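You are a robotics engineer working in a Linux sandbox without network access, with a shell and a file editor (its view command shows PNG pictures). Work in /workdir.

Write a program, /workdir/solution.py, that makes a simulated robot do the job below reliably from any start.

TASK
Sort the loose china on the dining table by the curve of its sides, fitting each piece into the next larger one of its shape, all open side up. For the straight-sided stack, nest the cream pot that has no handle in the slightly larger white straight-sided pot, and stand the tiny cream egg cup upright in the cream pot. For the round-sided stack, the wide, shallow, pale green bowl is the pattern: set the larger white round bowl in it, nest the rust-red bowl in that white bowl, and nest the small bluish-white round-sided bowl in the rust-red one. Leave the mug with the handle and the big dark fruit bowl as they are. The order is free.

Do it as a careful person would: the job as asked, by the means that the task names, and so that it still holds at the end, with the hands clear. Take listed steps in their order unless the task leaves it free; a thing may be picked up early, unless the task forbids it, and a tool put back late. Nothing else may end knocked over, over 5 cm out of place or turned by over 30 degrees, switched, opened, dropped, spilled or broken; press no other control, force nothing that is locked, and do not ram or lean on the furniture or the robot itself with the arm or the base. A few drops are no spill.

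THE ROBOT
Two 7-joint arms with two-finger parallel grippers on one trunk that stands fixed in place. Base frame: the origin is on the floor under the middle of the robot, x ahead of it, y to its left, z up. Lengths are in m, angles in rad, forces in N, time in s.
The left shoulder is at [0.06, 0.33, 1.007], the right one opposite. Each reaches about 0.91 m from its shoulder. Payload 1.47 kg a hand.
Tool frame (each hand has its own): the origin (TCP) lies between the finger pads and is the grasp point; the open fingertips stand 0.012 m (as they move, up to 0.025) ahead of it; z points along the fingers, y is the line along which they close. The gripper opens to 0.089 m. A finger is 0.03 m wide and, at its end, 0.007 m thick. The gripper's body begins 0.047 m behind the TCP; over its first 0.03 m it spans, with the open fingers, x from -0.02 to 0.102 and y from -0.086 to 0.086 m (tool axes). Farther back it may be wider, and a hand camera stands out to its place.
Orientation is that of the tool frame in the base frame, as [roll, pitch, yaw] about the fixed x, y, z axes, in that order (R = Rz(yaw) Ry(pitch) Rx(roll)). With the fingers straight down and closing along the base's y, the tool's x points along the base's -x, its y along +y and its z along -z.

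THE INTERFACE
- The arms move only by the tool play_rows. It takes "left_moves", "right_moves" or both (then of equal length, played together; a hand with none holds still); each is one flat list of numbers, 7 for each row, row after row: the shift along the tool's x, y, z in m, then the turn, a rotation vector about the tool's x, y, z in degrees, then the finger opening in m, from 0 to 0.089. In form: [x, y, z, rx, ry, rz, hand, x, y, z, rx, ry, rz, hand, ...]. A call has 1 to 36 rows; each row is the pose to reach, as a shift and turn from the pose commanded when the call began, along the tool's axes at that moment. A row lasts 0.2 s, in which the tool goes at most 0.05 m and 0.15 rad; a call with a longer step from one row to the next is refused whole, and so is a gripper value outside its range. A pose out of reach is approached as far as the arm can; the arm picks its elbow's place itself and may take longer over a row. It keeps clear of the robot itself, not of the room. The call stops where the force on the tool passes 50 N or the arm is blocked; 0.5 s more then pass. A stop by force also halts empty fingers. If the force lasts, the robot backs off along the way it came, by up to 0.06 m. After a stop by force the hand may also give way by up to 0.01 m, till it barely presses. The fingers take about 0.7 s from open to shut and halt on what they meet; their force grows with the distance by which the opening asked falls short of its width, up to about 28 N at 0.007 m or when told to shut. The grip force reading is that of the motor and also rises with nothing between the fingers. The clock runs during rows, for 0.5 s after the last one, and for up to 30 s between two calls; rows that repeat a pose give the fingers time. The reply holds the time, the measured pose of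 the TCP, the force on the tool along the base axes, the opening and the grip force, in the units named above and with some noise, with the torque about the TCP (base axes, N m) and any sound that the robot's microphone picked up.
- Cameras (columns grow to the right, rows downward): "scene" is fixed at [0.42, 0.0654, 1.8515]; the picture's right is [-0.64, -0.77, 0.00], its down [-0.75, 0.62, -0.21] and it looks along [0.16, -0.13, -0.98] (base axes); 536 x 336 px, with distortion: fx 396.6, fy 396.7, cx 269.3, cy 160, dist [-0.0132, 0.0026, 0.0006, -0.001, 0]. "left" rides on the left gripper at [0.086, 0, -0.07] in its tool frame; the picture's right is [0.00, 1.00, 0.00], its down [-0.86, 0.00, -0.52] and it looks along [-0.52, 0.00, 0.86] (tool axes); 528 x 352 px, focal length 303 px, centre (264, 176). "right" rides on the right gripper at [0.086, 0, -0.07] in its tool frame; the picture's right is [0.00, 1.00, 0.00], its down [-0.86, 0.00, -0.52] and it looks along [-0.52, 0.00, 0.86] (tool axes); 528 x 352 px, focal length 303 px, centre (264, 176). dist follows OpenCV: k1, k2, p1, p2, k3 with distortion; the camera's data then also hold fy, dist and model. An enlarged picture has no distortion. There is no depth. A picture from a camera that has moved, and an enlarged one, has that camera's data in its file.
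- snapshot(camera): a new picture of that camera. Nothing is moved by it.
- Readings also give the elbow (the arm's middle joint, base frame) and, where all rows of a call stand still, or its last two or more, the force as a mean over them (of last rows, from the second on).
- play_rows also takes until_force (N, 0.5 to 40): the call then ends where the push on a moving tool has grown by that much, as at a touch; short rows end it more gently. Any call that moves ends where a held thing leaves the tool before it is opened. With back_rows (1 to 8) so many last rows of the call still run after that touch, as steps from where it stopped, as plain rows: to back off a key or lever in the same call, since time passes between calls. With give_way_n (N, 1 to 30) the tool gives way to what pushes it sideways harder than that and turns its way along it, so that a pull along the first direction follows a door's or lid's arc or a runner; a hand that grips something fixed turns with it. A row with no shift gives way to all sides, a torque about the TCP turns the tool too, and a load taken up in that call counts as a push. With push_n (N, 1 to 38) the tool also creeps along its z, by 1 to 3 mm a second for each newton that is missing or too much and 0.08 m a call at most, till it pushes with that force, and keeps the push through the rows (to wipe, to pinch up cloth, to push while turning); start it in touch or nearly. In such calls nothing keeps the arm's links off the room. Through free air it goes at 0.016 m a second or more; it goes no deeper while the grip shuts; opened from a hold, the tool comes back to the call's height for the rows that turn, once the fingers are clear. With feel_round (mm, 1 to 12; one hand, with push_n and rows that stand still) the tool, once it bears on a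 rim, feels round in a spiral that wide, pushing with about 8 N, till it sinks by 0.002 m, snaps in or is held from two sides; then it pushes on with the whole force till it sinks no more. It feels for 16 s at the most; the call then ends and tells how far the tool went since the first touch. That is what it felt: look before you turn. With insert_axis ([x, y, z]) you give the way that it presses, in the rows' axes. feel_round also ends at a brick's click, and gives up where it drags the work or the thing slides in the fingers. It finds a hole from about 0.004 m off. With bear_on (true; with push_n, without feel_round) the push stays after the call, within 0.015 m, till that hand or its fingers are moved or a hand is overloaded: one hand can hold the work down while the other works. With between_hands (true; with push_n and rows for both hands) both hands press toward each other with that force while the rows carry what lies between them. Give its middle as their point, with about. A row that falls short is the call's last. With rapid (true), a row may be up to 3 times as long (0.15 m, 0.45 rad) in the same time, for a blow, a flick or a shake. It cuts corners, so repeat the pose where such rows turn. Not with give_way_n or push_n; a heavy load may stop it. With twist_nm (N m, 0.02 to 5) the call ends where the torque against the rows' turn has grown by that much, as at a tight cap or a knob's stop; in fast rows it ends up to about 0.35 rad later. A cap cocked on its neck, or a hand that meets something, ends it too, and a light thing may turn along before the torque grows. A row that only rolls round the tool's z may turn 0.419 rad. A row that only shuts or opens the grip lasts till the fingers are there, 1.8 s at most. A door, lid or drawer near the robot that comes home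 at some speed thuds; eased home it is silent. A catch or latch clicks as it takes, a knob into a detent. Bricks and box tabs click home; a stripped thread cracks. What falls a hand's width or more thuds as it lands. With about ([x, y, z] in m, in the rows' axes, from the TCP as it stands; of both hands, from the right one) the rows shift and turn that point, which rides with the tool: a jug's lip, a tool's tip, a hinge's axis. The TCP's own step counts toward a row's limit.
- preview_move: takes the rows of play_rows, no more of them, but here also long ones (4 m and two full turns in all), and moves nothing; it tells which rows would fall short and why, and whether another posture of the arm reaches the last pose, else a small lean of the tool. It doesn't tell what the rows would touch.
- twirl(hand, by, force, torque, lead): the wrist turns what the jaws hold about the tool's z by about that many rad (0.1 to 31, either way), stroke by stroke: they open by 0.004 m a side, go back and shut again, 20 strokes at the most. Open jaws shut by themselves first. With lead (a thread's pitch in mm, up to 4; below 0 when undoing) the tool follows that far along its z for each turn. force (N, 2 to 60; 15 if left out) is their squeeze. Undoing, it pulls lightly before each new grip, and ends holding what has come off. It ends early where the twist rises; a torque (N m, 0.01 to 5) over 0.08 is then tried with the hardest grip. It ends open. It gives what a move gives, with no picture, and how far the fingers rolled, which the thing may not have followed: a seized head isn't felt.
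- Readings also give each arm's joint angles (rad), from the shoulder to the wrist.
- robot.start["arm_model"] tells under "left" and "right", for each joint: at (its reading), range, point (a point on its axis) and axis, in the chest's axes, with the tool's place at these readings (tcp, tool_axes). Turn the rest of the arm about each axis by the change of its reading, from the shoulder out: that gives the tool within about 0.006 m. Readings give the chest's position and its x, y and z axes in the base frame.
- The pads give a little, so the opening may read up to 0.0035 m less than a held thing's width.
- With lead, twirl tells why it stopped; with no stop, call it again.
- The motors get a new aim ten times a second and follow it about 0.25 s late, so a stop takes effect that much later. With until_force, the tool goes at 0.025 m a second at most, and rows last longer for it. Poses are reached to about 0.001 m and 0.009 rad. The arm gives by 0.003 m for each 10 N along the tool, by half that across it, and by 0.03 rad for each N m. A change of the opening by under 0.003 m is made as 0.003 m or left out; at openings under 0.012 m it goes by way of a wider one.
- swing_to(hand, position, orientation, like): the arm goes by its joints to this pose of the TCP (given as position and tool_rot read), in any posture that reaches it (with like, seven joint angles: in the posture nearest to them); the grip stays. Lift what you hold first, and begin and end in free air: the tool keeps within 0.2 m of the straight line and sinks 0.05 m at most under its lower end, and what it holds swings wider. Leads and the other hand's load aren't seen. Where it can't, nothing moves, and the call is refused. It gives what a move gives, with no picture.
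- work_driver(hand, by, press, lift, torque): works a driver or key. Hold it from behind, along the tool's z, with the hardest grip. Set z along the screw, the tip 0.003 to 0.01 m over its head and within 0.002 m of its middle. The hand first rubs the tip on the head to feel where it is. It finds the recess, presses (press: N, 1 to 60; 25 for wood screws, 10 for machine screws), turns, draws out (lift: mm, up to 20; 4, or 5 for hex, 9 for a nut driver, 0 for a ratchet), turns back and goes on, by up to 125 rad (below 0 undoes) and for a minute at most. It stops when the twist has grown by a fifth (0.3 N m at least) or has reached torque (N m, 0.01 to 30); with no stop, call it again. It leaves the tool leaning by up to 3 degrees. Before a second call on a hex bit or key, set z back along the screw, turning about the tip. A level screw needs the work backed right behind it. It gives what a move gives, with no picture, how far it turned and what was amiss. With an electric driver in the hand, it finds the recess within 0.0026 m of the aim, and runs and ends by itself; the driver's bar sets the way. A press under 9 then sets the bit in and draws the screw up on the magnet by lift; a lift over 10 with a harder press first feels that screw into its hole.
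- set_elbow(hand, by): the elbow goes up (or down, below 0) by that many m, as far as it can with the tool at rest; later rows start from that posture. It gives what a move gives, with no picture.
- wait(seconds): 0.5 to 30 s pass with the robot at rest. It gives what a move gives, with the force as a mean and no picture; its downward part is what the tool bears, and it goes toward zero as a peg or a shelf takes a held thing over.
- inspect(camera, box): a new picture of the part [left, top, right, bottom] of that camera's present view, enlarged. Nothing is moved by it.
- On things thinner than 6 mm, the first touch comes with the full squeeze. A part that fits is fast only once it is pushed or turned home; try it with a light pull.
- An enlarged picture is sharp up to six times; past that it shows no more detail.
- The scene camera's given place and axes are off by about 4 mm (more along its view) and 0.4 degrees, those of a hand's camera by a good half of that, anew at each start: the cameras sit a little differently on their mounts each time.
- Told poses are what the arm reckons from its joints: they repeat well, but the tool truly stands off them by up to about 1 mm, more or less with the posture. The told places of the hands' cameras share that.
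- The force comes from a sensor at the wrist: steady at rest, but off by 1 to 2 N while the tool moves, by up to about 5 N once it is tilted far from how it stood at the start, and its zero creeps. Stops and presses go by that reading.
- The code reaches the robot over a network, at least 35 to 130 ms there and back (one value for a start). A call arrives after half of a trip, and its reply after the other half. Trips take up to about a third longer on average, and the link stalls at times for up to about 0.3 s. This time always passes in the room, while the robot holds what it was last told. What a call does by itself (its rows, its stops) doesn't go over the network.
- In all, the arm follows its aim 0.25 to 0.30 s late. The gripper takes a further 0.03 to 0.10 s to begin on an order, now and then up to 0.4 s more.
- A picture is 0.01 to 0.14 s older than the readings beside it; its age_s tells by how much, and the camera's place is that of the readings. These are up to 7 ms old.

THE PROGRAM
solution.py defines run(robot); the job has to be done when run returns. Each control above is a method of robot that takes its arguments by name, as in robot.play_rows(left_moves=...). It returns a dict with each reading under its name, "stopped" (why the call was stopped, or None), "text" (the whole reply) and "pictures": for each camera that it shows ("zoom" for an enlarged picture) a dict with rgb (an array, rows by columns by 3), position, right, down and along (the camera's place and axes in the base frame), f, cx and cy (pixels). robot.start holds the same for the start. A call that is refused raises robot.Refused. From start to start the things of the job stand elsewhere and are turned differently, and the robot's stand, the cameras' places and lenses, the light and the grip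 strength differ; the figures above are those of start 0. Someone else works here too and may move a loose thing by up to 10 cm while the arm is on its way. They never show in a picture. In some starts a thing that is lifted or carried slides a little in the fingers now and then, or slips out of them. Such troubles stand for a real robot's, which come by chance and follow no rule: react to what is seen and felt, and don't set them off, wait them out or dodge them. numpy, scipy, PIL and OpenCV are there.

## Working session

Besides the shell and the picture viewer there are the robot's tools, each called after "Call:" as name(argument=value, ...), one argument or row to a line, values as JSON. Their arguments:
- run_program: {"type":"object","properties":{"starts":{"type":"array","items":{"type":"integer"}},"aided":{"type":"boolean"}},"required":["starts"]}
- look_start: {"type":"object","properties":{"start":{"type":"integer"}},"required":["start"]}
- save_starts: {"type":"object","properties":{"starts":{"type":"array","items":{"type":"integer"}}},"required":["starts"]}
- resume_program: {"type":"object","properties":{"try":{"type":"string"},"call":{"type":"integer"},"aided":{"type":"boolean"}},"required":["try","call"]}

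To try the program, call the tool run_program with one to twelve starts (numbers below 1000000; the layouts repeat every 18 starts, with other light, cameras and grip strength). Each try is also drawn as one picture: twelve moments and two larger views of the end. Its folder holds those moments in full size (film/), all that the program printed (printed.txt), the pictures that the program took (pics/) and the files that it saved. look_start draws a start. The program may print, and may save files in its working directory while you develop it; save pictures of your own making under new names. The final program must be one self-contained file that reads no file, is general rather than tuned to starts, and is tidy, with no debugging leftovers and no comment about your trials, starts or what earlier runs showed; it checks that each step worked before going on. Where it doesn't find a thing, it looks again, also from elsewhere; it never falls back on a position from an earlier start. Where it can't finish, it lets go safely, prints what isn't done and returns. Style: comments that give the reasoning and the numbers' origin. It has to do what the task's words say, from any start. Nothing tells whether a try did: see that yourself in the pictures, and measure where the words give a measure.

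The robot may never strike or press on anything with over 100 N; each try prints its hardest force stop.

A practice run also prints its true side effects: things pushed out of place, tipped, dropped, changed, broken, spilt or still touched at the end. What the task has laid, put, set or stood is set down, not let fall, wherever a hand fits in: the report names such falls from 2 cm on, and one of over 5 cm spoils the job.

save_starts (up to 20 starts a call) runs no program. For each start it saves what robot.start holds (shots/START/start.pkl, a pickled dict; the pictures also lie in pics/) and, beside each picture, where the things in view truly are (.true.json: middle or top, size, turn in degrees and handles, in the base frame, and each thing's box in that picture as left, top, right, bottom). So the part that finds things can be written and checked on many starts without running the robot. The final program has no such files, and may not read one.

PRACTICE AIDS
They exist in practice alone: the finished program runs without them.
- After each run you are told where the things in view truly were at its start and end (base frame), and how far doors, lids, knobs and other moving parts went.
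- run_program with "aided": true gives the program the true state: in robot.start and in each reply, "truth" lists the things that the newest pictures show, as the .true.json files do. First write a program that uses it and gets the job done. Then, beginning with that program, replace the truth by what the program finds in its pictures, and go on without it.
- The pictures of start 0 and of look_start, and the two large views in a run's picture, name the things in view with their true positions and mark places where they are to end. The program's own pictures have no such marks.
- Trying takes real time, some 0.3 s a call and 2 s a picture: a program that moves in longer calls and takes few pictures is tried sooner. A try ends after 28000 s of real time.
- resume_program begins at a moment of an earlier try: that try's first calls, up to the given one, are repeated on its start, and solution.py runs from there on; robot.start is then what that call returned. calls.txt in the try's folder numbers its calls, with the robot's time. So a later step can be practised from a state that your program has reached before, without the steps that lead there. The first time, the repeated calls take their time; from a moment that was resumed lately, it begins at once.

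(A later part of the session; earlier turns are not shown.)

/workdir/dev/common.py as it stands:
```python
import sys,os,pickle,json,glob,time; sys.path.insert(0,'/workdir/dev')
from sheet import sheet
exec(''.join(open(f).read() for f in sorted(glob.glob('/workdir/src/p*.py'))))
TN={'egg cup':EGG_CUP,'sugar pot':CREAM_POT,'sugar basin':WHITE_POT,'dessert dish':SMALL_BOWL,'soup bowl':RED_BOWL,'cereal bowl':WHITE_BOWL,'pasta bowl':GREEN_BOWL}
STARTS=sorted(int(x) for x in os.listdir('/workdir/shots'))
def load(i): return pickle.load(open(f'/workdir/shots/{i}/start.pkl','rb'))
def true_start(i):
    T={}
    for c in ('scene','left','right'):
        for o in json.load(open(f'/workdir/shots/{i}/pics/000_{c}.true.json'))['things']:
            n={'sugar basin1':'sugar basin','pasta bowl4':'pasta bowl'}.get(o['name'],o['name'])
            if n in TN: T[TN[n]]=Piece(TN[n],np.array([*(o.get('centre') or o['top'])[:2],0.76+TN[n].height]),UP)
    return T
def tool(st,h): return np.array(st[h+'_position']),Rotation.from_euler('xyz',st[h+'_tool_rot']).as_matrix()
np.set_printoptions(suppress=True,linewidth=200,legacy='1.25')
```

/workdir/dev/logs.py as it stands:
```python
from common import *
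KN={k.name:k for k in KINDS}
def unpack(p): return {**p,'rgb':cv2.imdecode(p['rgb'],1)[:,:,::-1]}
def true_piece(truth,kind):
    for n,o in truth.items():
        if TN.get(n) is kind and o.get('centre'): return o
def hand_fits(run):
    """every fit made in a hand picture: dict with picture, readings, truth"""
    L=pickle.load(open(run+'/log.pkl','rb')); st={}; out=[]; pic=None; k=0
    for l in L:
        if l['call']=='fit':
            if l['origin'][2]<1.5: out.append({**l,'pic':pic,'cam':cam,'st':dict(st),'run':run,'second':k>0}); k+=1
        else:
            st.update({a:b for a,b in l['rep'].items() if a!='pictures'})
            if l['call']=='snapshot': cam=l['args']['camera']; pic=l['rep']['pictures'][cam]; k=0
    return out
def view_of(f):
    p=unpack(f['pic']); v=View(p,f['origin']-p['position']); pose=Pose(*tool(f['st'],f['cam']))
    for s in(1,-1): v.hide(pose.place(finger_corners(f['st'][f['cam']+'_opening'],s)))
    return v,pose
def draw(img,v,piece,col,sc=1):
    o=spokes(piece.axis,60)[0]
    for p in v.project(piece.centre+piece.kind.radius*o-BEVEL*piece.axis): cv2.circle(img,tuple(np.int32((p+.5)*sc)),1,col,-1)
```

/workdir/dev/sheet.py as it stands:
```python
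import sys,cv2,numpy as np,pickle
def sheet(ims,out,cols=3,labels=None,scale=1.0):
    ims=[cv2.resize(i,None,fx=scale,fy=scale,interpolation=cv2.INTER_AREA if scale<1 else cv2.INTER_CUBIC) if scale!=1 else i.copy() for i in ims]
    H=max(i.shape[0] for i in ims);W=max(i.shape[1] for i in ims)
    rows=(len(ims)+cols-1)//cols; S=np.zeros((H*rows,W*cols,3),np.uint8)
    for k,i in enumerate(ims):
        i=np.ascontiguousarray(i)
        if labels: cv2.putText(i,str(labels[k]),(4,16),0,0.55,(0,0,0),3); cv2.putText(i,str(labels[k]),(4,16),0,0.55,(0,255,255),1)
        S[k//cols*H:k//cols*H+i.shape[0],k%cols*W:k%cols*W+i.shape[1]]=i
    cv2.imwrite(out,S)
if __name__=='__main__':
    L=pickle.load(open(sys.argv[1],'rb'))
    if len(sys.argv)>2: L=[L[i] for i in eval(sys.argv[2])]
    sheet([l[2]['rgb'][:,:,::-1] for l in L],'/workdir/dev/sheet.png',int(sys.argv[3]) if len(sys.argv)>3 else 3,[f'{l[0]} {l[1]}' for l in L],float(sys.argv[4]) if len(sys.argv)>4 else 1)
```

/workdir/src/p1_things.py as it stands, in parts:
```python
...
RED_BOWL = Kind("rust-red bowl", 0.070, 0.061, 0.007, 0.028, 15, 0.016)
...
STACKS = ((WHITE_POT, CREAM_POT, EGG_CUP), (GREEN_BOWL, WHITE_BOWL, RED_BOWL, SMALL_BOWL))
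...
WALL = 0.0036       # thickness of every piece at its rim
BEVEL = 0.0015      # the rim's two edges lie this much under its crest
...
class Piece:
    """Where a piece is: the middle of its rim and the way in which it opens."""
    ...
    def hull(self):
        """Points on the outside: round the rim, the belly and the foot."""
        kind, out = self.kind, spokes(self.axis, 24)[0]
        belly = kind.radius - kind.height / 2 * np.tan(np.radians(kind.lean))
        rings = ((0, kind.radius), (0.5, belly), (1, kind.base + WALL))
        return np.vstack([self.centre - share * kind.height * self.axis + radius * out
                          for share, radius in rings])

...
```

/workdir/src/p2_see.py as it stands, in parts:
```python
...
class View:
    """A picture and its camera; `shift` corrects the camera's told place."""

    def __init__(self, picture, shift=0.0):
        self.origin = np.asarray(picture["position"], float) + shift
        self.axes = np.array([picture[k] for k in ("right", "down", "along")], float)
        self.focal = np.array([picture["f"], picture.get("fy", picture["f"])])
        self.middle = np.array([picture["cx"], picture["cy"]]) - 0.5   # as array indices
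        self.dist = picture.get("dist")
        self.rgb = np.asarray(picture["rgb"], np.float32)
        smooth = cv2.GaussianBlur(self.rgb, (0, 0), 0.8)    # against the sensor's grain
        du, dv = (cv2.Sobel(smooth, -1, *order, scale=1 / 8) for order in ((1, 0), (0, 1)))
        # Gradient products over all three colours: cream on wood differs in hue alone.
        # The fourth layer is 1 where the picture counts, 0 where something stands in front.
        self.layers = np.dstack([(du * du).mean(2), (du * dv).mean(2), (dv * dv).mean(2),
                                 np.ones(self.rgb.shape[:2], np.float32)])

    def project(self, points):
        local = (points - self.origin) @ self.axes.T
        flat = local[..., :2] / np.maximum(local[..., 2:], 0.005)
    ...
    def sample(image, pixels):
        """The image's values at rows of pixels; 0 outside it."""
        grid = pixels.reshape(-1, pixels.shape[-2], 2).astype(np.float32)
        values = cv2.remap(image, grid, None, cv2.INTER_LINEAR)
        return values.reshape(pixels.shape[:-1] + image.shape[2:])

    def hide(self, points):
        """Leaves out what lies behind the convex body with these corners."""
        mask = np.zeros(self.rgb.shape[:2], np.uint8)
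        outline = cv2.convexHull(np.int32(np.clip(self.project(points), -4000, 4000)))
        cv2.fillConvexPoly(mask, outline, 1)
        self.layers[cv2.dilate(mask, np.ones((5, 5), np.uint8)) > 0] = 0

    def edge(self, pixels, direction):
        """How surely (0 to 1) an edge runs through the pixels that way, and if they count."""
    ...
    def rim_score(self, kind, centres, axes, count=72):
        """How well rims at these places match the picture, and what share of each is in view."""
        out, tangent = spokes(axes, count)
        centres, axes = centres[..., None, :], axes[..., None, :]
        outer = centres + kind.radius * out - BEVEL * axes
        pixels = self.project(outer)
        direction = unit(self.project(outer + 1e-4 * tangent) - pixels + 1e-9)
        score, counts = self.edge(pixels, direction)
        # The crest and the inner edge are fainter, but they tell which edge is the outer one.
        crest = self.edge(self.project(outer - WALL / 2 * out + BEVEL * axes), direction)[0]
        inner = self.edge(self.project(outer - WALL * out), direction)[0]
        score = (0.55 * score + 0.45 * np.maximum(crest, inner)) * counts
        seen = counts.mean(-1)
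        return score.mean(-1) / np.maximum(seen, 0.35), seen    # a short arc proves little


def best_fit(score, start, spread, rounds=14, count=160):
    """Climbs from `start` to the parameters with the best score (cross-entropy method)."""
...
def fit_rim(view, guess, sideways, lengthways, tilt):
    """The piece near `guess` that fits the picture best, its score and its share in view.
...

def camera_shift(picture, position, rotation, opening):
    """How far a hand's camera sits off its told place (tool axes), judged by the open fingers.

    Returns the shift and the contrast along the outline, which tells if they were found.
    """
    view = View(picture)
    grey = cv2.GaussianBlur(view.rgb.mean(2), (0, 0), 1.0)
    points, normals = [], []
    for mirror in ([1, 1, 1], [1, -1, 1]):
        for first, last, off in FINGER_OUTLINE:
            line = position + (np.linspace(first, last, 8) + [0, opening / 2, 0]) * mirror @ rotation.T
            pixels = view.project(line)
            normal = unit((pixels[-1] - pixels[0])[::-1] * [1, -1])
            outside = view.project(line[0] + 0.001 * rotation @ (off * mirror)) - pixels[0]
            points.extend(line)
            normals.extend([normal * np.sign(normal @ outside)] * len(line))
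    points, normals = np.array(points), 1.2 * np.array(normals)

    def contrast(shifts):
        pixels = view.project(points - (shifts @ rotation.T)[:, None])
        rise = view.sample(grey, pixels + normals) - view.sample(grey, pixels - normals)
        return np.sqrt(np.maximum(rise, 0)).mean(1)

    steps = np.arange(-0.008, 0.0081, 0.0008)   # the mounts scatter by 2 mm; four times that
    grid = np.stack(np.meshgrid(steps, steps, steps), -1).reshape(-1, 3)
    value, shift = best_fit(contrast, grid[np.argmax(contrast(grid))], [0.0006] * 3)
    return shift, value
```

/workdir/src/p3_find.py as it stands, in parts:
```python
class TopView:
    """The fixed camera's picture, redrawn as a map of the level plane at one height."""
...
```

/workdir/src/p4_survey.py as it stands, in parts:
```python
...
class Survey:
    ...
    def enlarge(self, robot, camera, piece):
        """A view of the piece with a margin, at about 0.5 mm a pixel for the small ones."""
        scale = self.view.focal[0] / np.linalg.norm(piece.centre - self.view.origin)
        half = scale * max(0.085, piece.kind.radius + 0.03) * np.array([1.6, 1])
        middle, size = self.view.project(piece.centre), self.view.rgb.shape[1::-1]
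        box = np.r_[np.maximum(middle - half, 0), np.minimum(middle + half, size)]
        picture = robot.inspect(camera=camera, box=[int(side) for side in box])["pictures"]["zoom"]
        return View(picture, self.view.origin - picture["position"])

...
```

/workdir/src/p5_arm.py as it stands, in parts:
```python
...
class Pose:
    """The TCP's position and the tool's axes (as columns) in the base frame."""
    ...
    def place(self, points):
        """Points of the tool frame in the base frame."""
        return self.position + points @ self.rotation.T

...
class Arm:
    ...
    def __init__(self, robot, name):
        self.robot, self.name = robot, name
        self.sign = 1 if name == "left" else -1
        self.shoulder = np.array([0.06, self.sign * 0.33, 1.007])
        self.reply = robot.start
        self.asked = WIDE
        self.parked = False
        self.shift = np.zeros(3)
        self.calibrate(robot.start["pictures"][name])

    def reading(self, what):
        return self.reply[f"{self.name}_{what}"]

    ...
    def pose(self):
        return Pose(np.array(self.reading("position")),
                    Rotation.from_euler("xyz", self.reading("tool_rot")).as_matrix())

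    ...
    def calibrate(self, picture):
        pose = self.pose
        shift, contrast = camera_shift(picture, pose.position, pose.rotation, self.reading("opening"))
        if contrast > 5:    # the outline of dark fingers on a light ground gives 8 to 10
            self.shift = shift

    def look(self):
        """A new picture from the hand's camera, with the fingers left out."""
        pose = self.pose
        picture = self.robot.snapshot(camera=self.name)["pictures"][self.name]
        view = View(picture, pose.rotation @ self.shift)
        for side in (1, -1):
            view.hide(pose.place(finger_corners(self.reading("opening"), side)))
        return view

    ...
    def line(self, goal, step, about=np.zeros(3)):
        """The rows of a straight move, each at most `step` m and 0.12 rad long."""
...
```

```bash
cd /workdir/dev && cat > t_cal2.py <<'E'
from logs import *
ims=[];lab=[]
for run,h in [('013_start4','left'),('013_start5','left'),('013_start10','left')]:
    F=[f for f in hand_fits('/workdir/runs/'+run) if f['cam']==h and not f['second']]
    n=0
    for f in F:
        p,R=tool(f['st'],h); op=f['st'][h+'_opening']
        if op>0.08:
            s,c=camera_shift(unpack(f['pic']),p,R,op); print(run,f['n'],'used',((f['origin']-f['pic']['position'])@R*1e3).round(1),'now',(s*1e3).round(1),round(c,1),'told cam',((f['pic']['position']-p)@R*1e3).round(1), (np.array([f['pic'][k] for k in('right','down','along')])@R).round(3).tolist(), f['pic']['f'],f['pic']['cx'],f['pic']['cy'])
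        if op<0.012 and n<2 and 'bowl' in f['kind'] and f['fit'][0][2]<0.86:
            n+=1; v,pose=view_of(f); sc=2; img=cv2.resize(np.uint8(np.clip(v.rgb[:,:,::-1]*1.3,0,255)),None,fx=sc,fy=sc,interpolation=cv2.INTER_CUBIC); k=KN[f['kind']]
            draw(img,v,Piece(k,*f['fit']),(0,255,255),sc)
            for vv,col in((v,(0,255,0)),(View(unpack(f['pic'])),(0,0,255))):
                for q in vv.project(pose.place(np.linspace([0.015,0,0.024],[0.015,0,-0.03],12))): cv2.circle(img,tuple(np.int32((q+.5)*sc)),2,col,-1)
            ims.append(img[100:,150:-150]); lab.append(run+str(f['n']))
sheet(ims,'sheet.png',2,lab)
E
python3 t_cal2.py
```

```text
013_start4 13 used [ 0.8 -3.4 -1.8] now [-1.8 -2.6 -2.1] 8.7 told cam [ 87.4   0.6 -70.1] [[-0.002, 1.0, 0.0], [-0.855, -0.002, -0.519], [-0.519, -0.001, 0.855]] 303.3 264.0 176.0
013_start4 32 used [ 0.8 -3.4 -1.8] now [-2.  -2.1 -1.7] 8.9 told cam [ 87.6   0.2 -70.4] [[-0.002, 1.0, -0.0], [-0.855, -0.002, -0.519], [-0.519, -0.001, 0.855]] 303.3 264.0 176.0
013_start4 61 used [ 0.8 -3.4 -1.8] now [-1.4 -2.  -1.4] 8.9 told cam [ 87.1   0.1 -70.6] [[-0.002, 1.0, 0.0], [-0.854, -0.001, -0.52], [-0.52, -0.001, 0.854]] 303.3 264.0 176.0
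013_start4 89 used [ 0.8 -3.4 -1.8] now [-1.5 -2.7 -2.3] 9.2 told cam [ 87.4   0.9 -70.3] [[-0.003, 1.0, 0.001], [-0.856, -0.002, -0.518], [-0.518, -0.002, 0.855]] 303.3 264.0 176.0
013_start4 116 used [ 0.8 -3.4 -1.8] now [ 0.7 -0.3 -2.1] 6.8 told cam [ 84.6  -1.9 -70.3] [[-0.001, 1.0, -0.002], [-0.857, -0.002, -0.515], [-0.515, 0.001, 0.857]] 303.3 264.0 176.0
013_start4 143 used [ 0.8 -3.4 -1.8] now [ 0.4 -0.4 -2.3] 7.3 told cam [ 84.9  -1.7 -70.2] [[-0.0, 1.0, 0.0], [-0.857, -0.0, -0.516], [-0.516, -0.0, 0.857]] 303.3 264.0 176.0
013_start4 170 used [ 0.8 -3.4 -1.8] now [ 0.6 -0.2 -2.4] 7.4 told cam [ 84.6  -1.9 -70.1] [[-0.001, 1.0, -0.001], [-0.857, -0.001, -0.515], [-0.515, 0.0, 0.857]] 303.3 264.0 176.0
013_start5 72 used [ 2.3  1.8 -1. ] now [ 3.9 -1.8 -1.5] 8.1 told cam [ 84.1   1.8 -69.9] [[-0.001, 1.0, -0.002], [-0.855, -0.002, -0.518], [-0.519, 0.001, 0.855]] 303.3 264.0 176.0
013_start5 99 used [ 2.3  1.8 -1. ] now [ 0.9 -1.  -1.6] 8.6 told cam [ 87.1   1.  -70.2] [[0.001, 1.0, 0.0], [-0.856, 0.001, -0.517], [-0.517, 0.0, 0.856]] 303.3 264.0 176.0
013_start5 125 used [ 2.3  1.8 -1. ] now [ 0.7 -1.6 -2.4] 9.0 told cam [ 87.2   1.7 -69.6] [[-0.0, 1.0, -0.001], [-0.857, -0.001, -0.516], [-0.515, 0.001, 0.857]] 303.3 264.0 176.0
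013_start5 151 used [ 2.3  1.8 -1. ] now [ 0.5 -1.7 -1.8] 8.6 told cam [ 87.3   1.7 -70.2] [[0.0, 1.0, -0.001], [-0.857, -0.0, -0.515], [-0.515, 0.001, 0.857]] 303.3 264.0 176.0
013_start10 70 used [ 3.   0.8 -4.3] now [ 0.2  0.7 -5.4] 7.5 told cam [ 86.4   0.5 -69.6] [[-0.0, 1.0, -0.002], [-0.857, -0.001, -0.516], [-0.516, 0.002, 0.857]] 303.3 264.0 176.0
013_start10 98 used [ 3.   0.8 -4.3] now [ 0.8  2.5 -5.2] 7.2 told cam [ 85.8  -0.9 -70. ] [[-0.001, 1.0, 0.0], [-0.857, -0.0, -0.516], [-0.516, -0.001, 0.857]] 303.3 264.0 176.0
013_start10 125 used [ 3.   0.8 -4.3] now [ 0.4  2.8 -5.5] 7.9 told cam [ 86.3  -1.4 -69.6] [[-0.001, 1.0, -0.001], [-0.857, -0.001, -0.516], [-0.516, 0.0, 0.857]] 303.3 264.0 176.0
013_start10 152 used [ 3.   0.8 -4.3] now [ 0.9  2.7 -5.5] 7.9 told cam [ 85.8  -1.3 -69.6] [[0.0, 1.0, 0.0], [-0.856, 0.0, -0.516], [-0.516, 0.0, 0.856]] 303.3 264.0 176.0
013_start10 184 used [ 3.   0.8 -4.3] now [ 0.1  1.  -5.7] 8.6 told cam [ 86.8   0.1 -69.6] [[0.0, 1.0, -0.002], [-0.856, -0.001, -0.517], [-0.517, 0.001, 0.856]] 303.3 264.0 176.0
013_start10 217 used [ 3.   0.8 -4.3] now [ 0.8  2.5 -6.1] 8.2 told cam [ 85.8  -1.2 -69.1] [[-0.0, 1.0, -0.002], [-0.857, -0.001, -0.515], [-0.515, 0.002, 0.857]] 303.3 264.0 176.0
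013_start10 249 used [ 3.   0.8 -4.3] now [ 0.6  2.6 -5.5] 8.1 told cam [ 86.2  -1.2 -69.9] [[-0.0, 1.0, -0.001], [-0.857, -0.001, -0.516], [-0.516, 0.0, 0.857]] 303.3 264.0 176.0
013_start10 282 used [ 3.   0.8 -4.3] now [ 0.7  4.  -5. ] 8.1 told cam [ 85.9  -2.6 -70.1] [[0.001, 1.0, 0.001], [-0.857, 0.002, -0.516], [-0.516, -0.0, 0.857]] 303.3 264.0 176.0
```

View /workdir/dev/sheet.png

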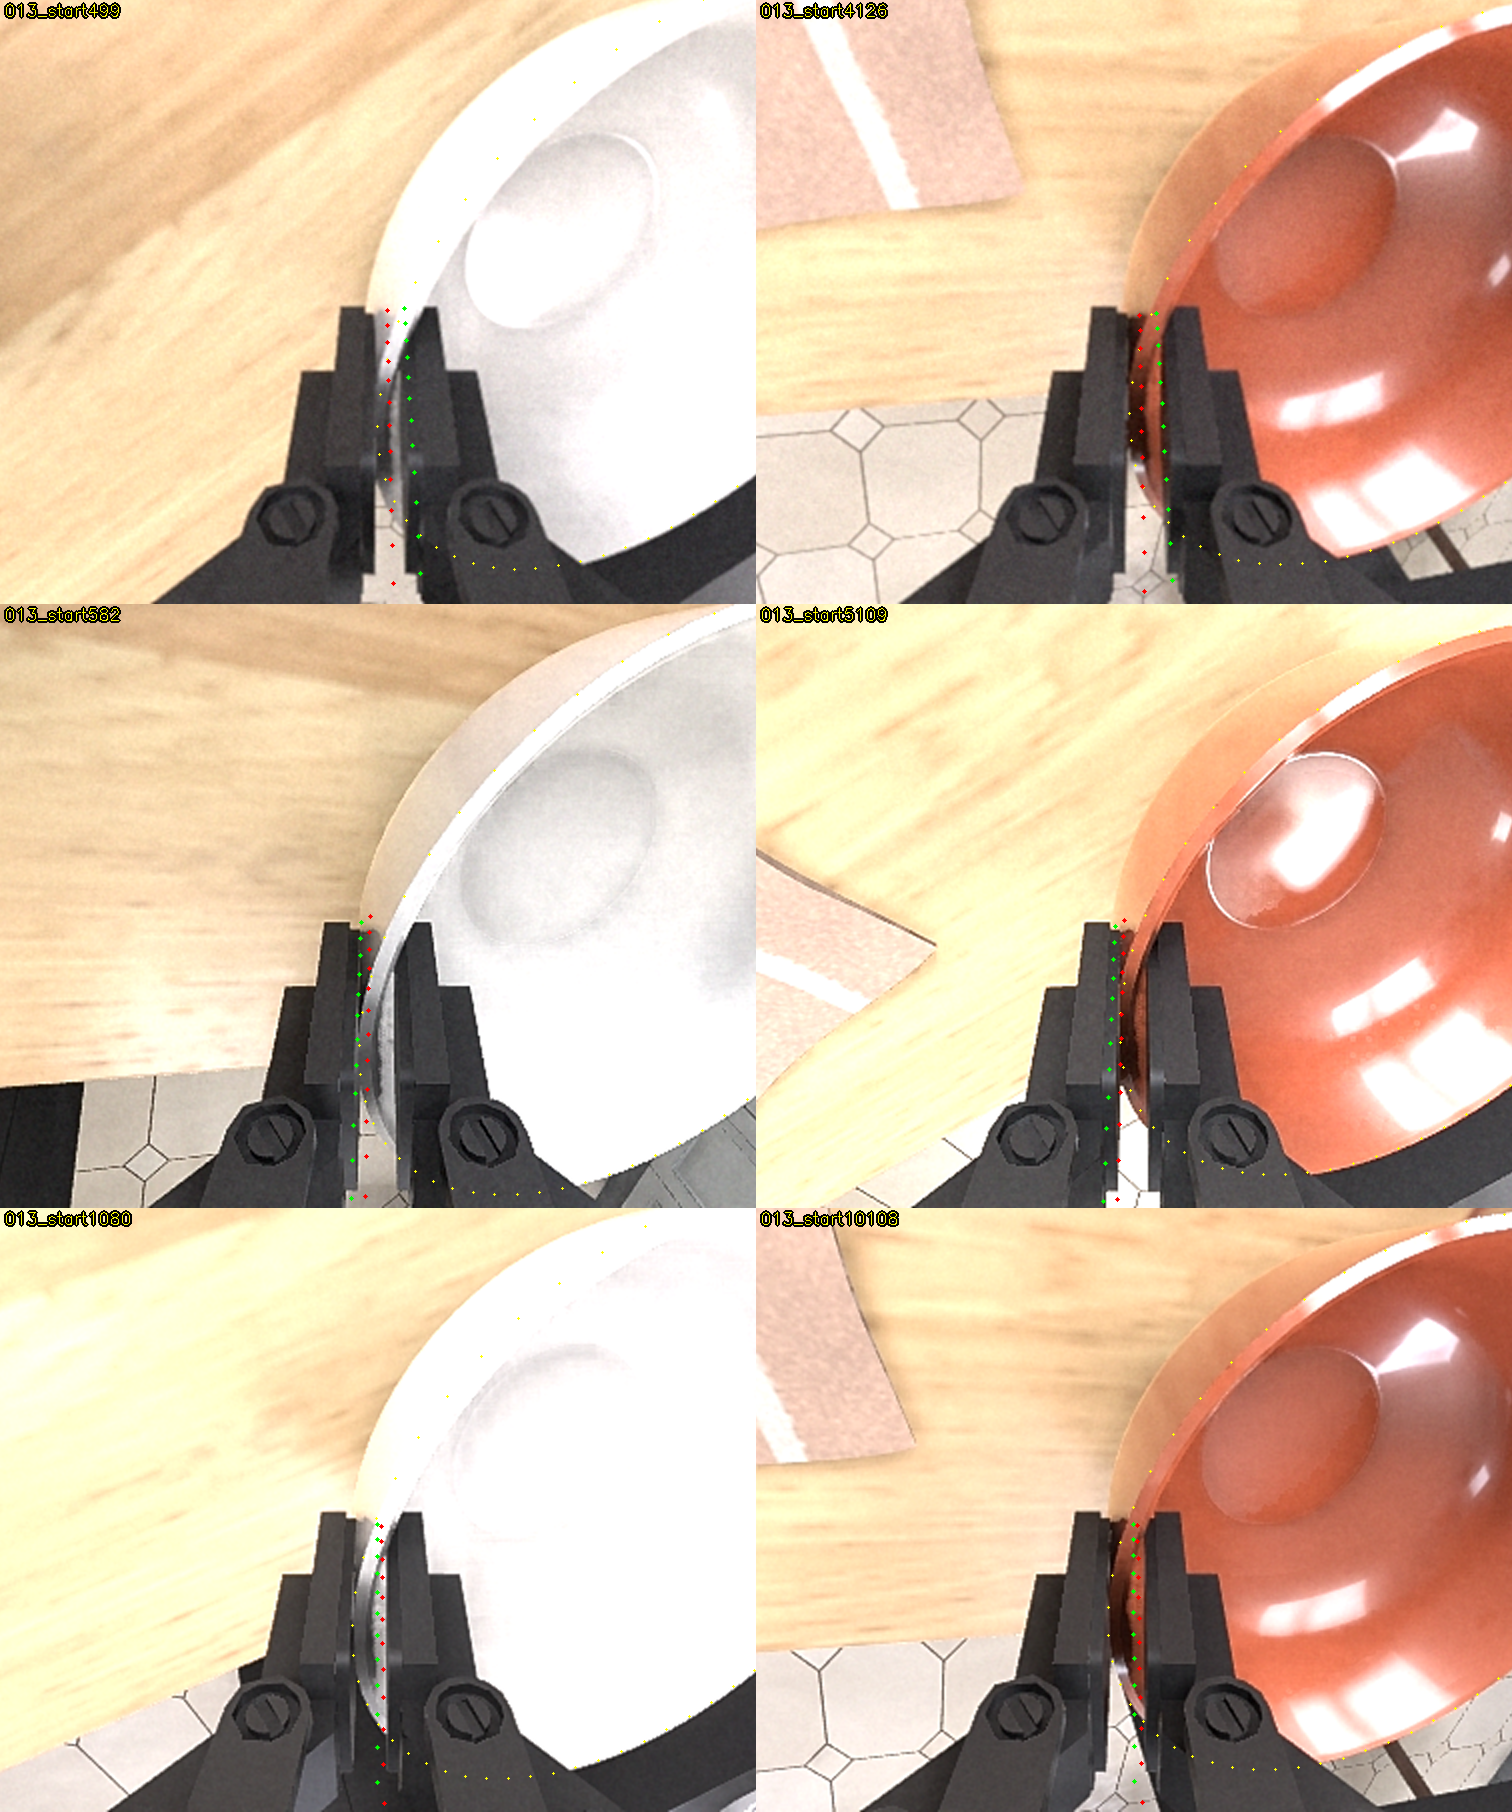

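```bash
cd /workdir && python3 - <<'E'
import re
s=open('src/p2_see.py').read()
s=s.replace('''    """A picture and its camera; `shift` corrects the camera's told place."""

    def __init__(self, picture, shift=0.0):
        self.origin = np.asarray(picture["position"], float) + shift
''','''    """A picture and its camera, whose place may be known better than it is told."""

    def __init__(self, picture, origin=None):
        self.origin = np.asarray(picture["position"] if origin is None else origin, float)
''')
s=s.replace('''                                 np.ones(self.rgb.shape[:2], np.float32)])
''','''                                 np.ones(self.rgb.shape[:2], np.float32)])
        # Red over green is about 1.0 on white china, 1.2 on the wood and 1.8 on the red bowl.
        self.redness = np.clip(((smooth[..., 0] + 4) / (smooth[..., 1] + 4) - 1.15) / 0.25, 0, 1)
''')
s=s.replace('''        crest = self.edge(self.project(outer - WALL / 2 * out + BEVEL * axes), direction)[0]
        inner = self.edge(self.project(outer - WALL * out), direction)[0]
        score = (0.55 * score + 0.45 * np.maximum(crest, inner)) * counts
''','''        crest, inner = self.project(outer - WALL / 2 * out + BEVEL * axes), self.project(outer - WALL * out)
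        fainter = np.maximum(self.edge(crest, direction)[0], self.edge(inner, direction)[0])
        score = (0.55 * score + 0.45 * fainter) * counts
        if kind is RED_BOWL:    # nested, it has a much brighter rim 5 mm outside its own
            score *= 0.3 + 0.7 * self.sample(self.redness, crest)
''')
s=s.replace('''def camera_shift(picture, position, rotation, opening):
    """How far a hand's camera sits off its told place (tool axes), judged by the open fingers.

    Returns the shift and the contrast along the outline, which tells if they were found.
    """''','''def camera_mount(picture, position, rotation, opening):
    """Where a hand's camera truly sits in the tool frame, judged by the wide-open fingers."""''')
s=s.replace('''    value, shift = best_fit(contrast, grid[np.argmax(contrast(grid))], [0.0006] * 3)
    return shift, value
''','''    value, shift = best_fit(contrast, grid[np.argmax(contrast(grid))], [0.0006] * 3)
    told = (view.origin - position) @ rotation
    return told + shift if value > 5 else told      # dark fingers on a light ground give 7 to 10
''')
open('src/p2_see.py','w').write(s)
s=open('src/p4_survey.py').read()
s=s.replace('View(picture, self.view.origin - picture["position"])','View(picture, self.view.origin)')
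open('src/p4_survey.py','w').write(s)
s=open('src/p5_arm.py').read()
s=s.replace('''        self.shift = np.zeros(3)
        self.calibrate(robot.start["pictures"][name])
''','''        self.mount = camera_mount(robot.start["pictures"][name], self.pose.position,
                                  self.pose.rotation, self.reading("opening"))
''')
s=re.sub(r'    def calibrate\(self, picture\):.*?self\.shift = shift\n\n','',s,flags=re.S)
s=s.replace('View(picture, pose.rotation @ self.shift)','View(picture, pose.place(self.mount))')
open('src/p5_arm.py','w').write(s)
s=open('dev/logs.py').read()
s=s.replace("""    p=unpack(f['pic']); v=View(p,f['origin']-p['position']); pose=Pose(*tool(f['st'],f['cam']))
""","""    p=unpack(f['pic']); pose=Pose(*tool(f['st'],f['cam'])); v=View(p,pose.place(mount(f['run'],f['cam'])) if '013_' in f['run'] else f['origin'])
""")
s+='''
_M={}
def mount(run,h):
    if (run,h) not in _M:
        s=load(int(run.split('start')[1])); _M[run,h]=camera_mount(s['pictures'][h],*tool(s,h),s[h+'_opening'])
    return _M[run,h]
'''
open('dev/logs.py','w').write(s)
E
cd dev && cat > t_refit.py <<'E'
from logs import *
for run in sorted(glob.glob('/workdir/runs/'+sys.argv[1]+'*')):
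    F=hand_fits(run); E={'left':[],'right':[]}; prev=None
    for f in F:
        k=KN[f['kind']]; o=true_piece(f['truth'],k)
        if not o or f['score']<.4: prev=f; continue
        v,pose=view_of(f); d=v.origin-f['origin']
        if f['second']: v.hide(Piece(KN[prev['kind']],prev['fit'][0]+d,prev['fit'][1]).hull())
        prev=f
        loose=o['tilt']==0 and o['foot_top_z'][0]<0.761
        if not(loose or (k is RED_BOWL)): continue
        p,s,seen=fit_rim(v,Piece(k,*f['guess']),*f['spread'])
        e=(p.centre-p.axis*k.height/2-o['centre'])*1e3
        if loose: E[f['cam']].append(e)
        if k is RED_BOWL: print('  ',f['n'],f['cam'][0],'loose' if loose else f"z {o['foot_top_z']}",e.round(1),'tilt',round(p.tilt,1),o['tilt'],'score',round(s,2),'was',round(f['score'],2))
    for h in E:
        if E[h]: print(run[-10:],h,len(E[h]),np.mean(E[h],0).round(1),'sd',np.std(E[h],0).round(1))
E
python3 t_refit.py 013
```

```text
   119 l loose [-0.2  0.7  0.4] tilt 0.9 0 score 0.6 was 0.65
   121 l loose [-0.1  0.5 -0.2] tilt 0.2 0 score 0.63 was 0.67
   126 l z [0.776, 0.843] [0.6 1.1 0.8] tilt 2.1 2 score 0.59 was 0.66
   142 l loose [ 0.1  0.4 -0.6] tilt 0.6 0 score 0.52 was 0.55
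   144 l loose [-0.7  0.5 -0.8] tilt 0.1 0 score 0.52 was 0.58
   149 l z [0.776, 0.845] [-0.1  0.6  0.7] tilt 2.8 3 score 0.58 was 0.64
   152 l z [0.844, 0.906] [-0.   0.1  0.9] tilt 0.7 0 score 0.5 was 0.58
   157 l z [0.774, 0.835] [0.6 3.  1.1] tilt 1.0 0 score 0.61 was 0.69
   165 l z [0.774, 0.835] [-1.9  0.2 -0.3] tilt 0.4 0 score 0.51 was 0.61
   179 l z [0.774, 0.835] [-1.3 -0.4 -0.2] tilt 0.8 0 score 0.52 was 0.62
   193 l z [0.774, 0.835] [0.8 2.5 1. ] tilt 1.2 0 score 0.56 was 0.69
   208 r z [0.774, 0.835] [ 0.1  0.5 -0.4] tilt 0.3 0 score 0.65 was 0.67
013_start1 left 6 [-0.   0.7 -0.3] sd [0.5 0.2 0.4]
013_start1 right 11 [0.5 0.5 1.4] sd [0.3 0.5 0.8]
   101 l loose [ 0.3 -1.3 -0.7] tilt 0.4 0 score 0.57 was 0.63
   103 l loose [-0.  -0.4  0. ] tilt 0.5 0 score 0.57 was 0.65
   108 l z [0.774, 0.843] [-0.3 -1.3  1.8] tilt 2.0 2 score 0.51 was 0.62
   111 l z [0.836, 0.903] [0.4 1.3 1.9] tilt 1.6 2 score 0.49 was 0.59
   116 l z [0.774, 0.835] [ 0.6 -0.3  0.5] tilt 0.6 0 score 0.57 was 0.69
   125 l z [0.774, 0.835] [-0.2 -1.3  1.3] tilt 0.7 0 score 0.64 was 0.7
   152 l z [0.774, 0.835] [-1.1 -2.6  2.8] tilt 1.3 0 score 0.66 was 0.71
   165 l z [0.774, 0.835] [-0.1 -0.8 -0.4] tilt 0.2 0 score 0.59 was 0.8
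   184 l z [0.774, 0.835] [0.3 0.1 2.9] tilt 0.4 0 score 0.67 was 0.71
   197 l z [0.774, 0.835] [ 0.1 -1.5  0.2] tilt 0.2 0 score 0.59 was 0.78
   217 l z [0.774, 0.835] [-0.8 -2.3  2. ] tilt 1.4 0 score 0.68 was 0.71
   230 l z [0.774, 0.835] [-0.1 -0.4  0.5] tilt 0.1 0 score 0.58 was 0.79
   249 l z [0.774, 0.835] [-0.1 -2.4  2.4] tilt 1.1 0 score 0.68 was 0.71
   262 l z [0.774, 0.835] [ 0.8 -0.6 -0.4] tilt 0.2 0 score 0.59 was 0.8
   282 l z [0.774, 0.835] [-0.8 -2.9  2.6] tilt 1.5 0 score 0.67 was 0.7
   295 l z [0.774, 0.835] [ 0.  -0.8  0.2] tilt 0.1 0 score 0.62 was 0.82
13_start10 left 16 [ 0.6 -0.6  1. ] sd [0.4 0.4 0.7]
13_start10 right 8 [1.  0.2 0.9] sd [0.4 0.4 0.7]
   104 l loose [-0.4 -1.4  0.1] tilt 0.7 0 score 0.59 was 0.64
   106 l loose [ 0.8 -0.7  0.3] tilt 0.9 0 score 0.6 was 0.65
   111 l z [0.778, 0.841] [ 0.6 -0.2  0.3] tilt 0.6 0 score 0.58 was 0.67
   114 l z [0.839, 0.903] [ 0.5 -0.7  0.2] tilt 0.5 1 score 0.58 was 0.65
   119 l z [0.774, 0.835] [1.4 0.5 0.5] tilt 0.9 0 score 0.57 was 0.71
   127 l z [0.774, 0.835] [0.8 1.9 2.3] tilt 1.4 0 score 0.65 was 0.71
   153 l z [0.774, 0.835] [1.1 1.3 0.9] tilt 1.1 0 score 0.65 was 0.7
   166 l z [0.774, 0.835] [ 0.8  2.8 -0. ] tilt 0.3 0 score 0.68 was 0.8
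13_start12 left 8 [ 0.5 -0.5  0.5] sd [0.5 0.8 0.6]
13_start12 right 8 [0.4 0.6 0.8] sd [0.3 0.6 0.8]
   102 l loose [-0.   0.3  0.3] tilt 0.9 0 score 0.55 was 0.63
   104 l loose [ 0.1  0.3 -0.2] tilt 0.3 0 score 0.55 was 0.65
   109 l z [0.775, 0.843] [-0.2 -0.7 -0.3] tilt 2.6 3 score 0.48 was 0.61
   112 l z [0.845, 0.91] [0.5 0.2 0.4] tilt 1.5 1 score 0.45 was 0.59
   117 l z [0.774, 0.835] [ 0.5 -1.5 -1.9] tilt 1.0 0 score 0.57 was 0.7
   125 l z [0.774, 0.835] [-1.3 -1.3  0.7] tilt 1.8 0 score 0.66 was 0.74
   139 r z [0.774, 0.835] [ 2.  -3.7 -0.2] tilt 0.2 0 score 0.67 was 0.85
   158 l z [0.774, 0.835] [-0.2 -0.8  1.5] tilt 1.5 0 score 0.66 was 0.73
   172 r z [0.774, 0.835] [ 0.6 -0.1  0.4] tilt 0.4 0 score 0.7 was 0.79
013_start2 left 6 [-0.3  0.1  0.1] sd [0.2 0.2 0.3]
013_start2 right 10 [0.8 0.4 1.8] sd [0.5 0.6 0.6]
   119 l loose [ 0.1  0.3 -0.6] tilt 0.4 0 score 0.54 was 0.61
   121 l loose [ 0.1 -0.1 -1. ] tilt 0.5 0 score 0.52 was 0.6
   126 l z [0.773, 0.841] [0.8 1.5 0.6] tilt 2.3 3 score 0.49 was 0.57
   129 l z [0.844, 0.907] [0.8 1.  0.8] tilt 1.2 1 score 0.43 was 0.52
   134 l z [0.774, 0.835] [ 0.9  0.7 -1.2] tilt 0.7 0 score 0.56 was 0.64
   143 l z [0.774, 0.835] [-0.6 -2.   1.3] tilt 1.3 0 score 0.64 was 0.67
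   170 l z [0.774, 0.835] [-0.4 -2.3  0.9] tilt 1.1 0 score 0.64 was 0.68
   183 l z [0.774, 0.835] [0.  1.1 0.1] tilt 0.3 0 score 0.57 was 0.71
013_start4 left 16 [1.  0.5 0.5] sd [0.5 0.6 0.8]
013_start4 right 2 [ 0.8 -0.3  0.8] sd [0.4 0.3 0.3]
   102 l loose [0.1 0.1 0.1] tilt 0.3 0 score 0.61 was 0.67
   104 l loose [ 0.3 -0.3  0.2] tilt 0.3 0 score 0.65 was 0.68
   109 l z [0.775, 0.843] [0.1 0.1 0.9] tilt 2.3 3 score 0.61 was 0.65
   112 l z [0.842, 0.906] [0.8 0.5 0.2] tilt 1.1 1 score 0.51 was 0.6
   117 l z [0.774, 0.835] [ 1.7 -1.7 -1.8] tilt 1.4 0 score 0.56 was 0.71
   125 l z [0.774, 0.835] [-0.6 -1.9  2.7] tilt 1.0 0 score 0.68 was 0.73
   151 l z [0.774, 0.835] [-1.  -2.   2.6] tilt 0.9 0 score 0.68 was 0.72
   164 l z [0.774, 0.835] [ 0.6 -0.8  0.5] tilt 0.3 0 score 0.61 was 0.72
013_start5 left 8 [ 0.4 -0.   0.6] sd [0.1 0.2 0.4]
013_start5 right 8 [ 0.2 -0.   0.8] sd [0.4 0.4 0.8]
```

```bash
cd /workdir/dev && cat > t_red.py <<'E'
from logs import *
import copy
C=[]
for run in sorted(glob.glob('/workdir/runs/013*')):
    prev=None
    for f in hand_fits(run):
        k=KN[f['kind']]; o=true_piece(f['truth'],k)
        if o and f['score']>.4 and k is RED_BOWL:
            v,pose=view_of(f); d=v.origin-f['origin']
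            if f['second']: v.hide(Piece(KN[prev['kind']],prev['fit'][0]+d,prev['fit'][1]).hull())
            C.append((f,v,o,'loose' if o['foot_top_z'][0]<.761 else 'nested' if o['foot_top_z']==[0.774,0.835] else 'held'))
        prev=f
def tens(im):
    du, dv = (cv2.Sobel(im, -1, *order, scale=1 / 8) for order in ((1, 0), (0, 1)))
    return np.dstack([du*du,du*dv,dv*dv])
def variant(name,v):
    v=copy.copy(v); sm=cv2.GaussianBlur(v.rgb,(0,0),0.8); m=v.layers[...,3:]
    if name=='rg': v.layers=np.dstack([tens(sm[...,0]-sm[...,1])*m,m]); v.redness=np.ones_like(v.redness)
    if name=='rg+tint': v.layers=np.dstack([tens(sm[...,0]-sm[...,1])*m,m])
    if name=='r': v.layers=np.dstack([tens(np.maximum(sm[...,0]-1.1*sm[...,1],0)*1.5)*m,m])
    if name=='masked': v.layers=np.dstack([tens(sm[...,0]*v.redness*.6)*m,m])
    return v
for name in ['base','rg','rg+tint','r','masked']:
    R={}
    for f,v,o,c in C:
        p,s,seen=fit_rim(variant(name,v),Piece(RED_BOWL,*f['guess']),*f['spread']); e=(p.centre-p.axis*.0305-o['centre'])*1e3
        R.setdefault(c,[]).append([np.hypot(*e[:2]),e[2],abs(p.tilt-o['tilt']),s])
    for c,r in R.items(): r=np.array(r); print(name,c,len(r),'mean',r.mean(0).round(2),'max',abs(r).max(0).round(2),'min score',r[:,3].min().round(2))
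E
python3 t_red.py
```

```text
base loose 14 mean [ 0.61 -0.2   0.5   0.57] max [1.44 1.04 0.92 0.65] min score 0.52
base held 13 mean [0.87 0.72 0.39 0.52] max [1.7  1.91 0.71 0.61] min score 0.43
base nested 34 mean [1.73 0.73 0.79 0.62] max [4.26 2.88 1.82 0.7 ] min score 0.51
rg loose 14 mean [0.93 0.8  0.51 0.51] max [1.83 1.69 1.14 0.56] min score 0.46
rg held 13 mean [1.52 1.08 0.47 0.5 ] max [6.82 3.31 1.49 0.59] min score 0.42
rg nested 34 mean [1.44 1.3  0.45 0.63] max [2.8  2.76 1.16 0.71] min score 0.5
rg+tint loose 14 mean [0.83 0.16 0.5  0.45] max [1.65 1.52 1.12 0.51] min score 0.39
rg+tint held 13 mean [1.   0.96 0.36 0.42] max [2.25 2.76 0.78 0.53] min score 0.36
rg+tint nested 34 mean [1.38 0.67 0.43 0.6 ] max [2.87 2.04 1.18 0.69] min score 0.49
r loose 14 mean [0.79 0.13 0.43 0.54] max [1.58 1.59 1.14 0.6 ] min score 0.48
r held 13 mean [1.98 0.38 0.33 0.48] max [7.36 3.86 0.82 0.59] min score 0.4
r nested 34 mean [1.5  0.47 0.51 0.66] max [2.78 2.12 1.24 0.74] min score 0.53
masked loose 14 mean [1.02 0.38 0.54 0.56] max [1.85 1.9  1.22 0.64] min score 0.49
masked held 13 mean [0.98 0.66 0.31 0.5 ] max [1.64 2.17 0.6  0.6 ] min score 0.41
masked nested 34 mean [1.49 0.73 0.64 0.69] max [2.95 2.58 1.44 0.77] min score 0.58
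```

```bash
cd /workdir/runs/014_start6 && ls pics | head -60 | tr '\n' ' '; head -40 calls.txt | cut -c1-150
```

```text
000_left.json 000_left.png 000_right.json 000_right.png 000_scene.json 000_scene.png 004_scene.json 004_scene.png 005_zoom.json 005_zoom.png 006_zoom.json 006_zoom.png 007_zoom.json 007_zoom.png 008_zoom.json 008_zoom.png 009_zoom.json 009_zoom.png 010_zoom.json 010_zoom.png 011_zoom.json 011_zoom.png 012_zoom.json 012_zoom.png 016_right.json 016_right.png 019_right.json 019_right.png 022_right.json 022_right.png 028_right.json 028_right.png 040_scene.json 040_scene.png 041_zoom.json 041_zoom.png 042_zoom.json 042_zoom.png 043_zoom.json 043_zoom.png 044_zoom.json 044_zoom.png 045_zoom.json 045_zoom.png 046_zoom.json 046_zoom.png 047_zoom.json 047_zoom.png 048_zoom.json 048_zoom.png 052_right.json 052_right.png 056_right.json 056_right.png 058_right.json 058_right.png 064_right.json 064_right.png 068_right.json 068_right.png 1 4.7 s swing_to
2 10.2 s swing_to
3 10.3 s snapshot
4 11.3 s inspect
5 11.6 s inspect
6 11.8 s inspect
7 12.1 s inspect
8 12.3 s inspect
9 12.6 s inspect
10 12.9 s inspect
11 13.2 s inspect
12 13.8 s preview_move
13 18.8 s play_rows
14 18.9 s snapshot
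15 19.7 s preview_move
16 23.2 s play_rows
17 23.2 s snapshot
18 24.6 s play_rows
19 24.6 s snapshot
20 25.6 s play_rows
21 27.5 s play_rows
22 28.7 s play_rows
23 29.9 s play_rows
24 30.0 s snapshot
25 31.0 s play_rows
26 31.9 s play_rows
27 32.7 s play_rows
28 34.3 s play_rows
29 35.6 s play_rows
30 37.8 s play_rows
31 38.8 s play_rows
32 39.6 s play_rows
33 42.3 s swing_to
34 42.4 s snapshot
35 43.6 s inspect
36 43.9 s inspect
37 44.2 s inspect
38 44.5 s inspect
39 44.8 s inspect
40 45.1 s inspect
```

```bash
cd /workdir/dev && python3 - <<'E'
from common import *
sheet([cv2.imread(f'/workdir/runs/014_start6/pics/{n}_right.png') for n in('019','022','028','064')],'sheet.png',2,None,1.3)
E
```

```text
(no output)
```

View /workdir/dev/sheet.png

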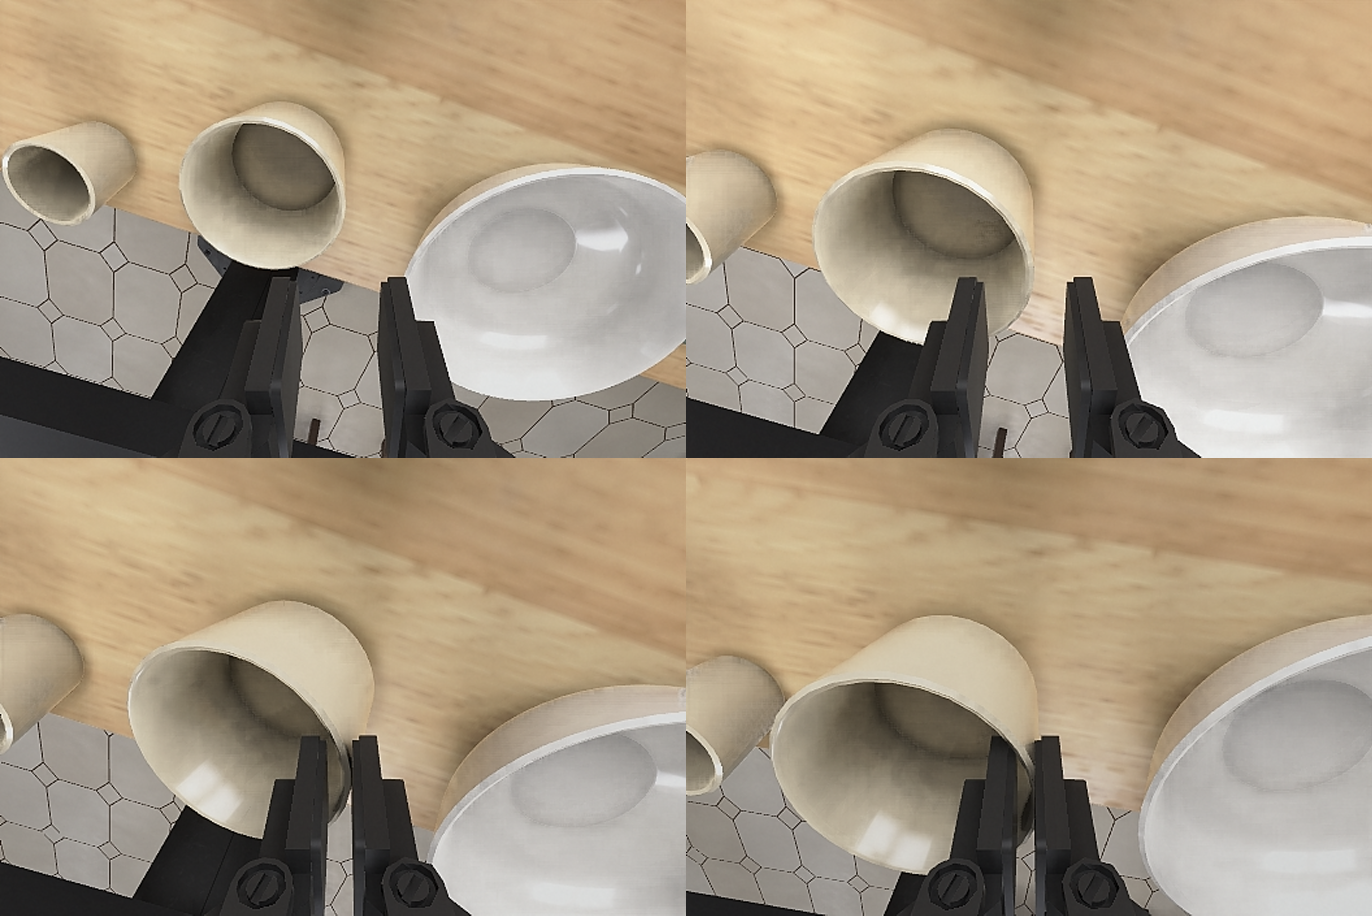

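```bash
cd /workdir/dev && python3 - <<'E'
from common import *
ims=[]
for i in range(18):
    s=load(i); v=View(s['pictures']['scene']); t=TopView(v,0.80); T=true_start(i)
    img=np.uint8(t.rgb[:,:,::-1]).copy()
    def px(p): c=(p[:2]-t.CORNER)/t.PITCH; return (int(c[1]),int(c[0]))
    for st in STACKS:
        for k in st[1:]:
            if k in T and st[0] in T: cv2.line(img,px(T[k].centre),px(T[st[0]].centre),(255,0,255),1)
    ims.append(img[70:350,130:590][::-1,::-1])
sheet(ims,'sheet.png',4,list(range(18)),0.9)
E
```

```text
(no output)
```

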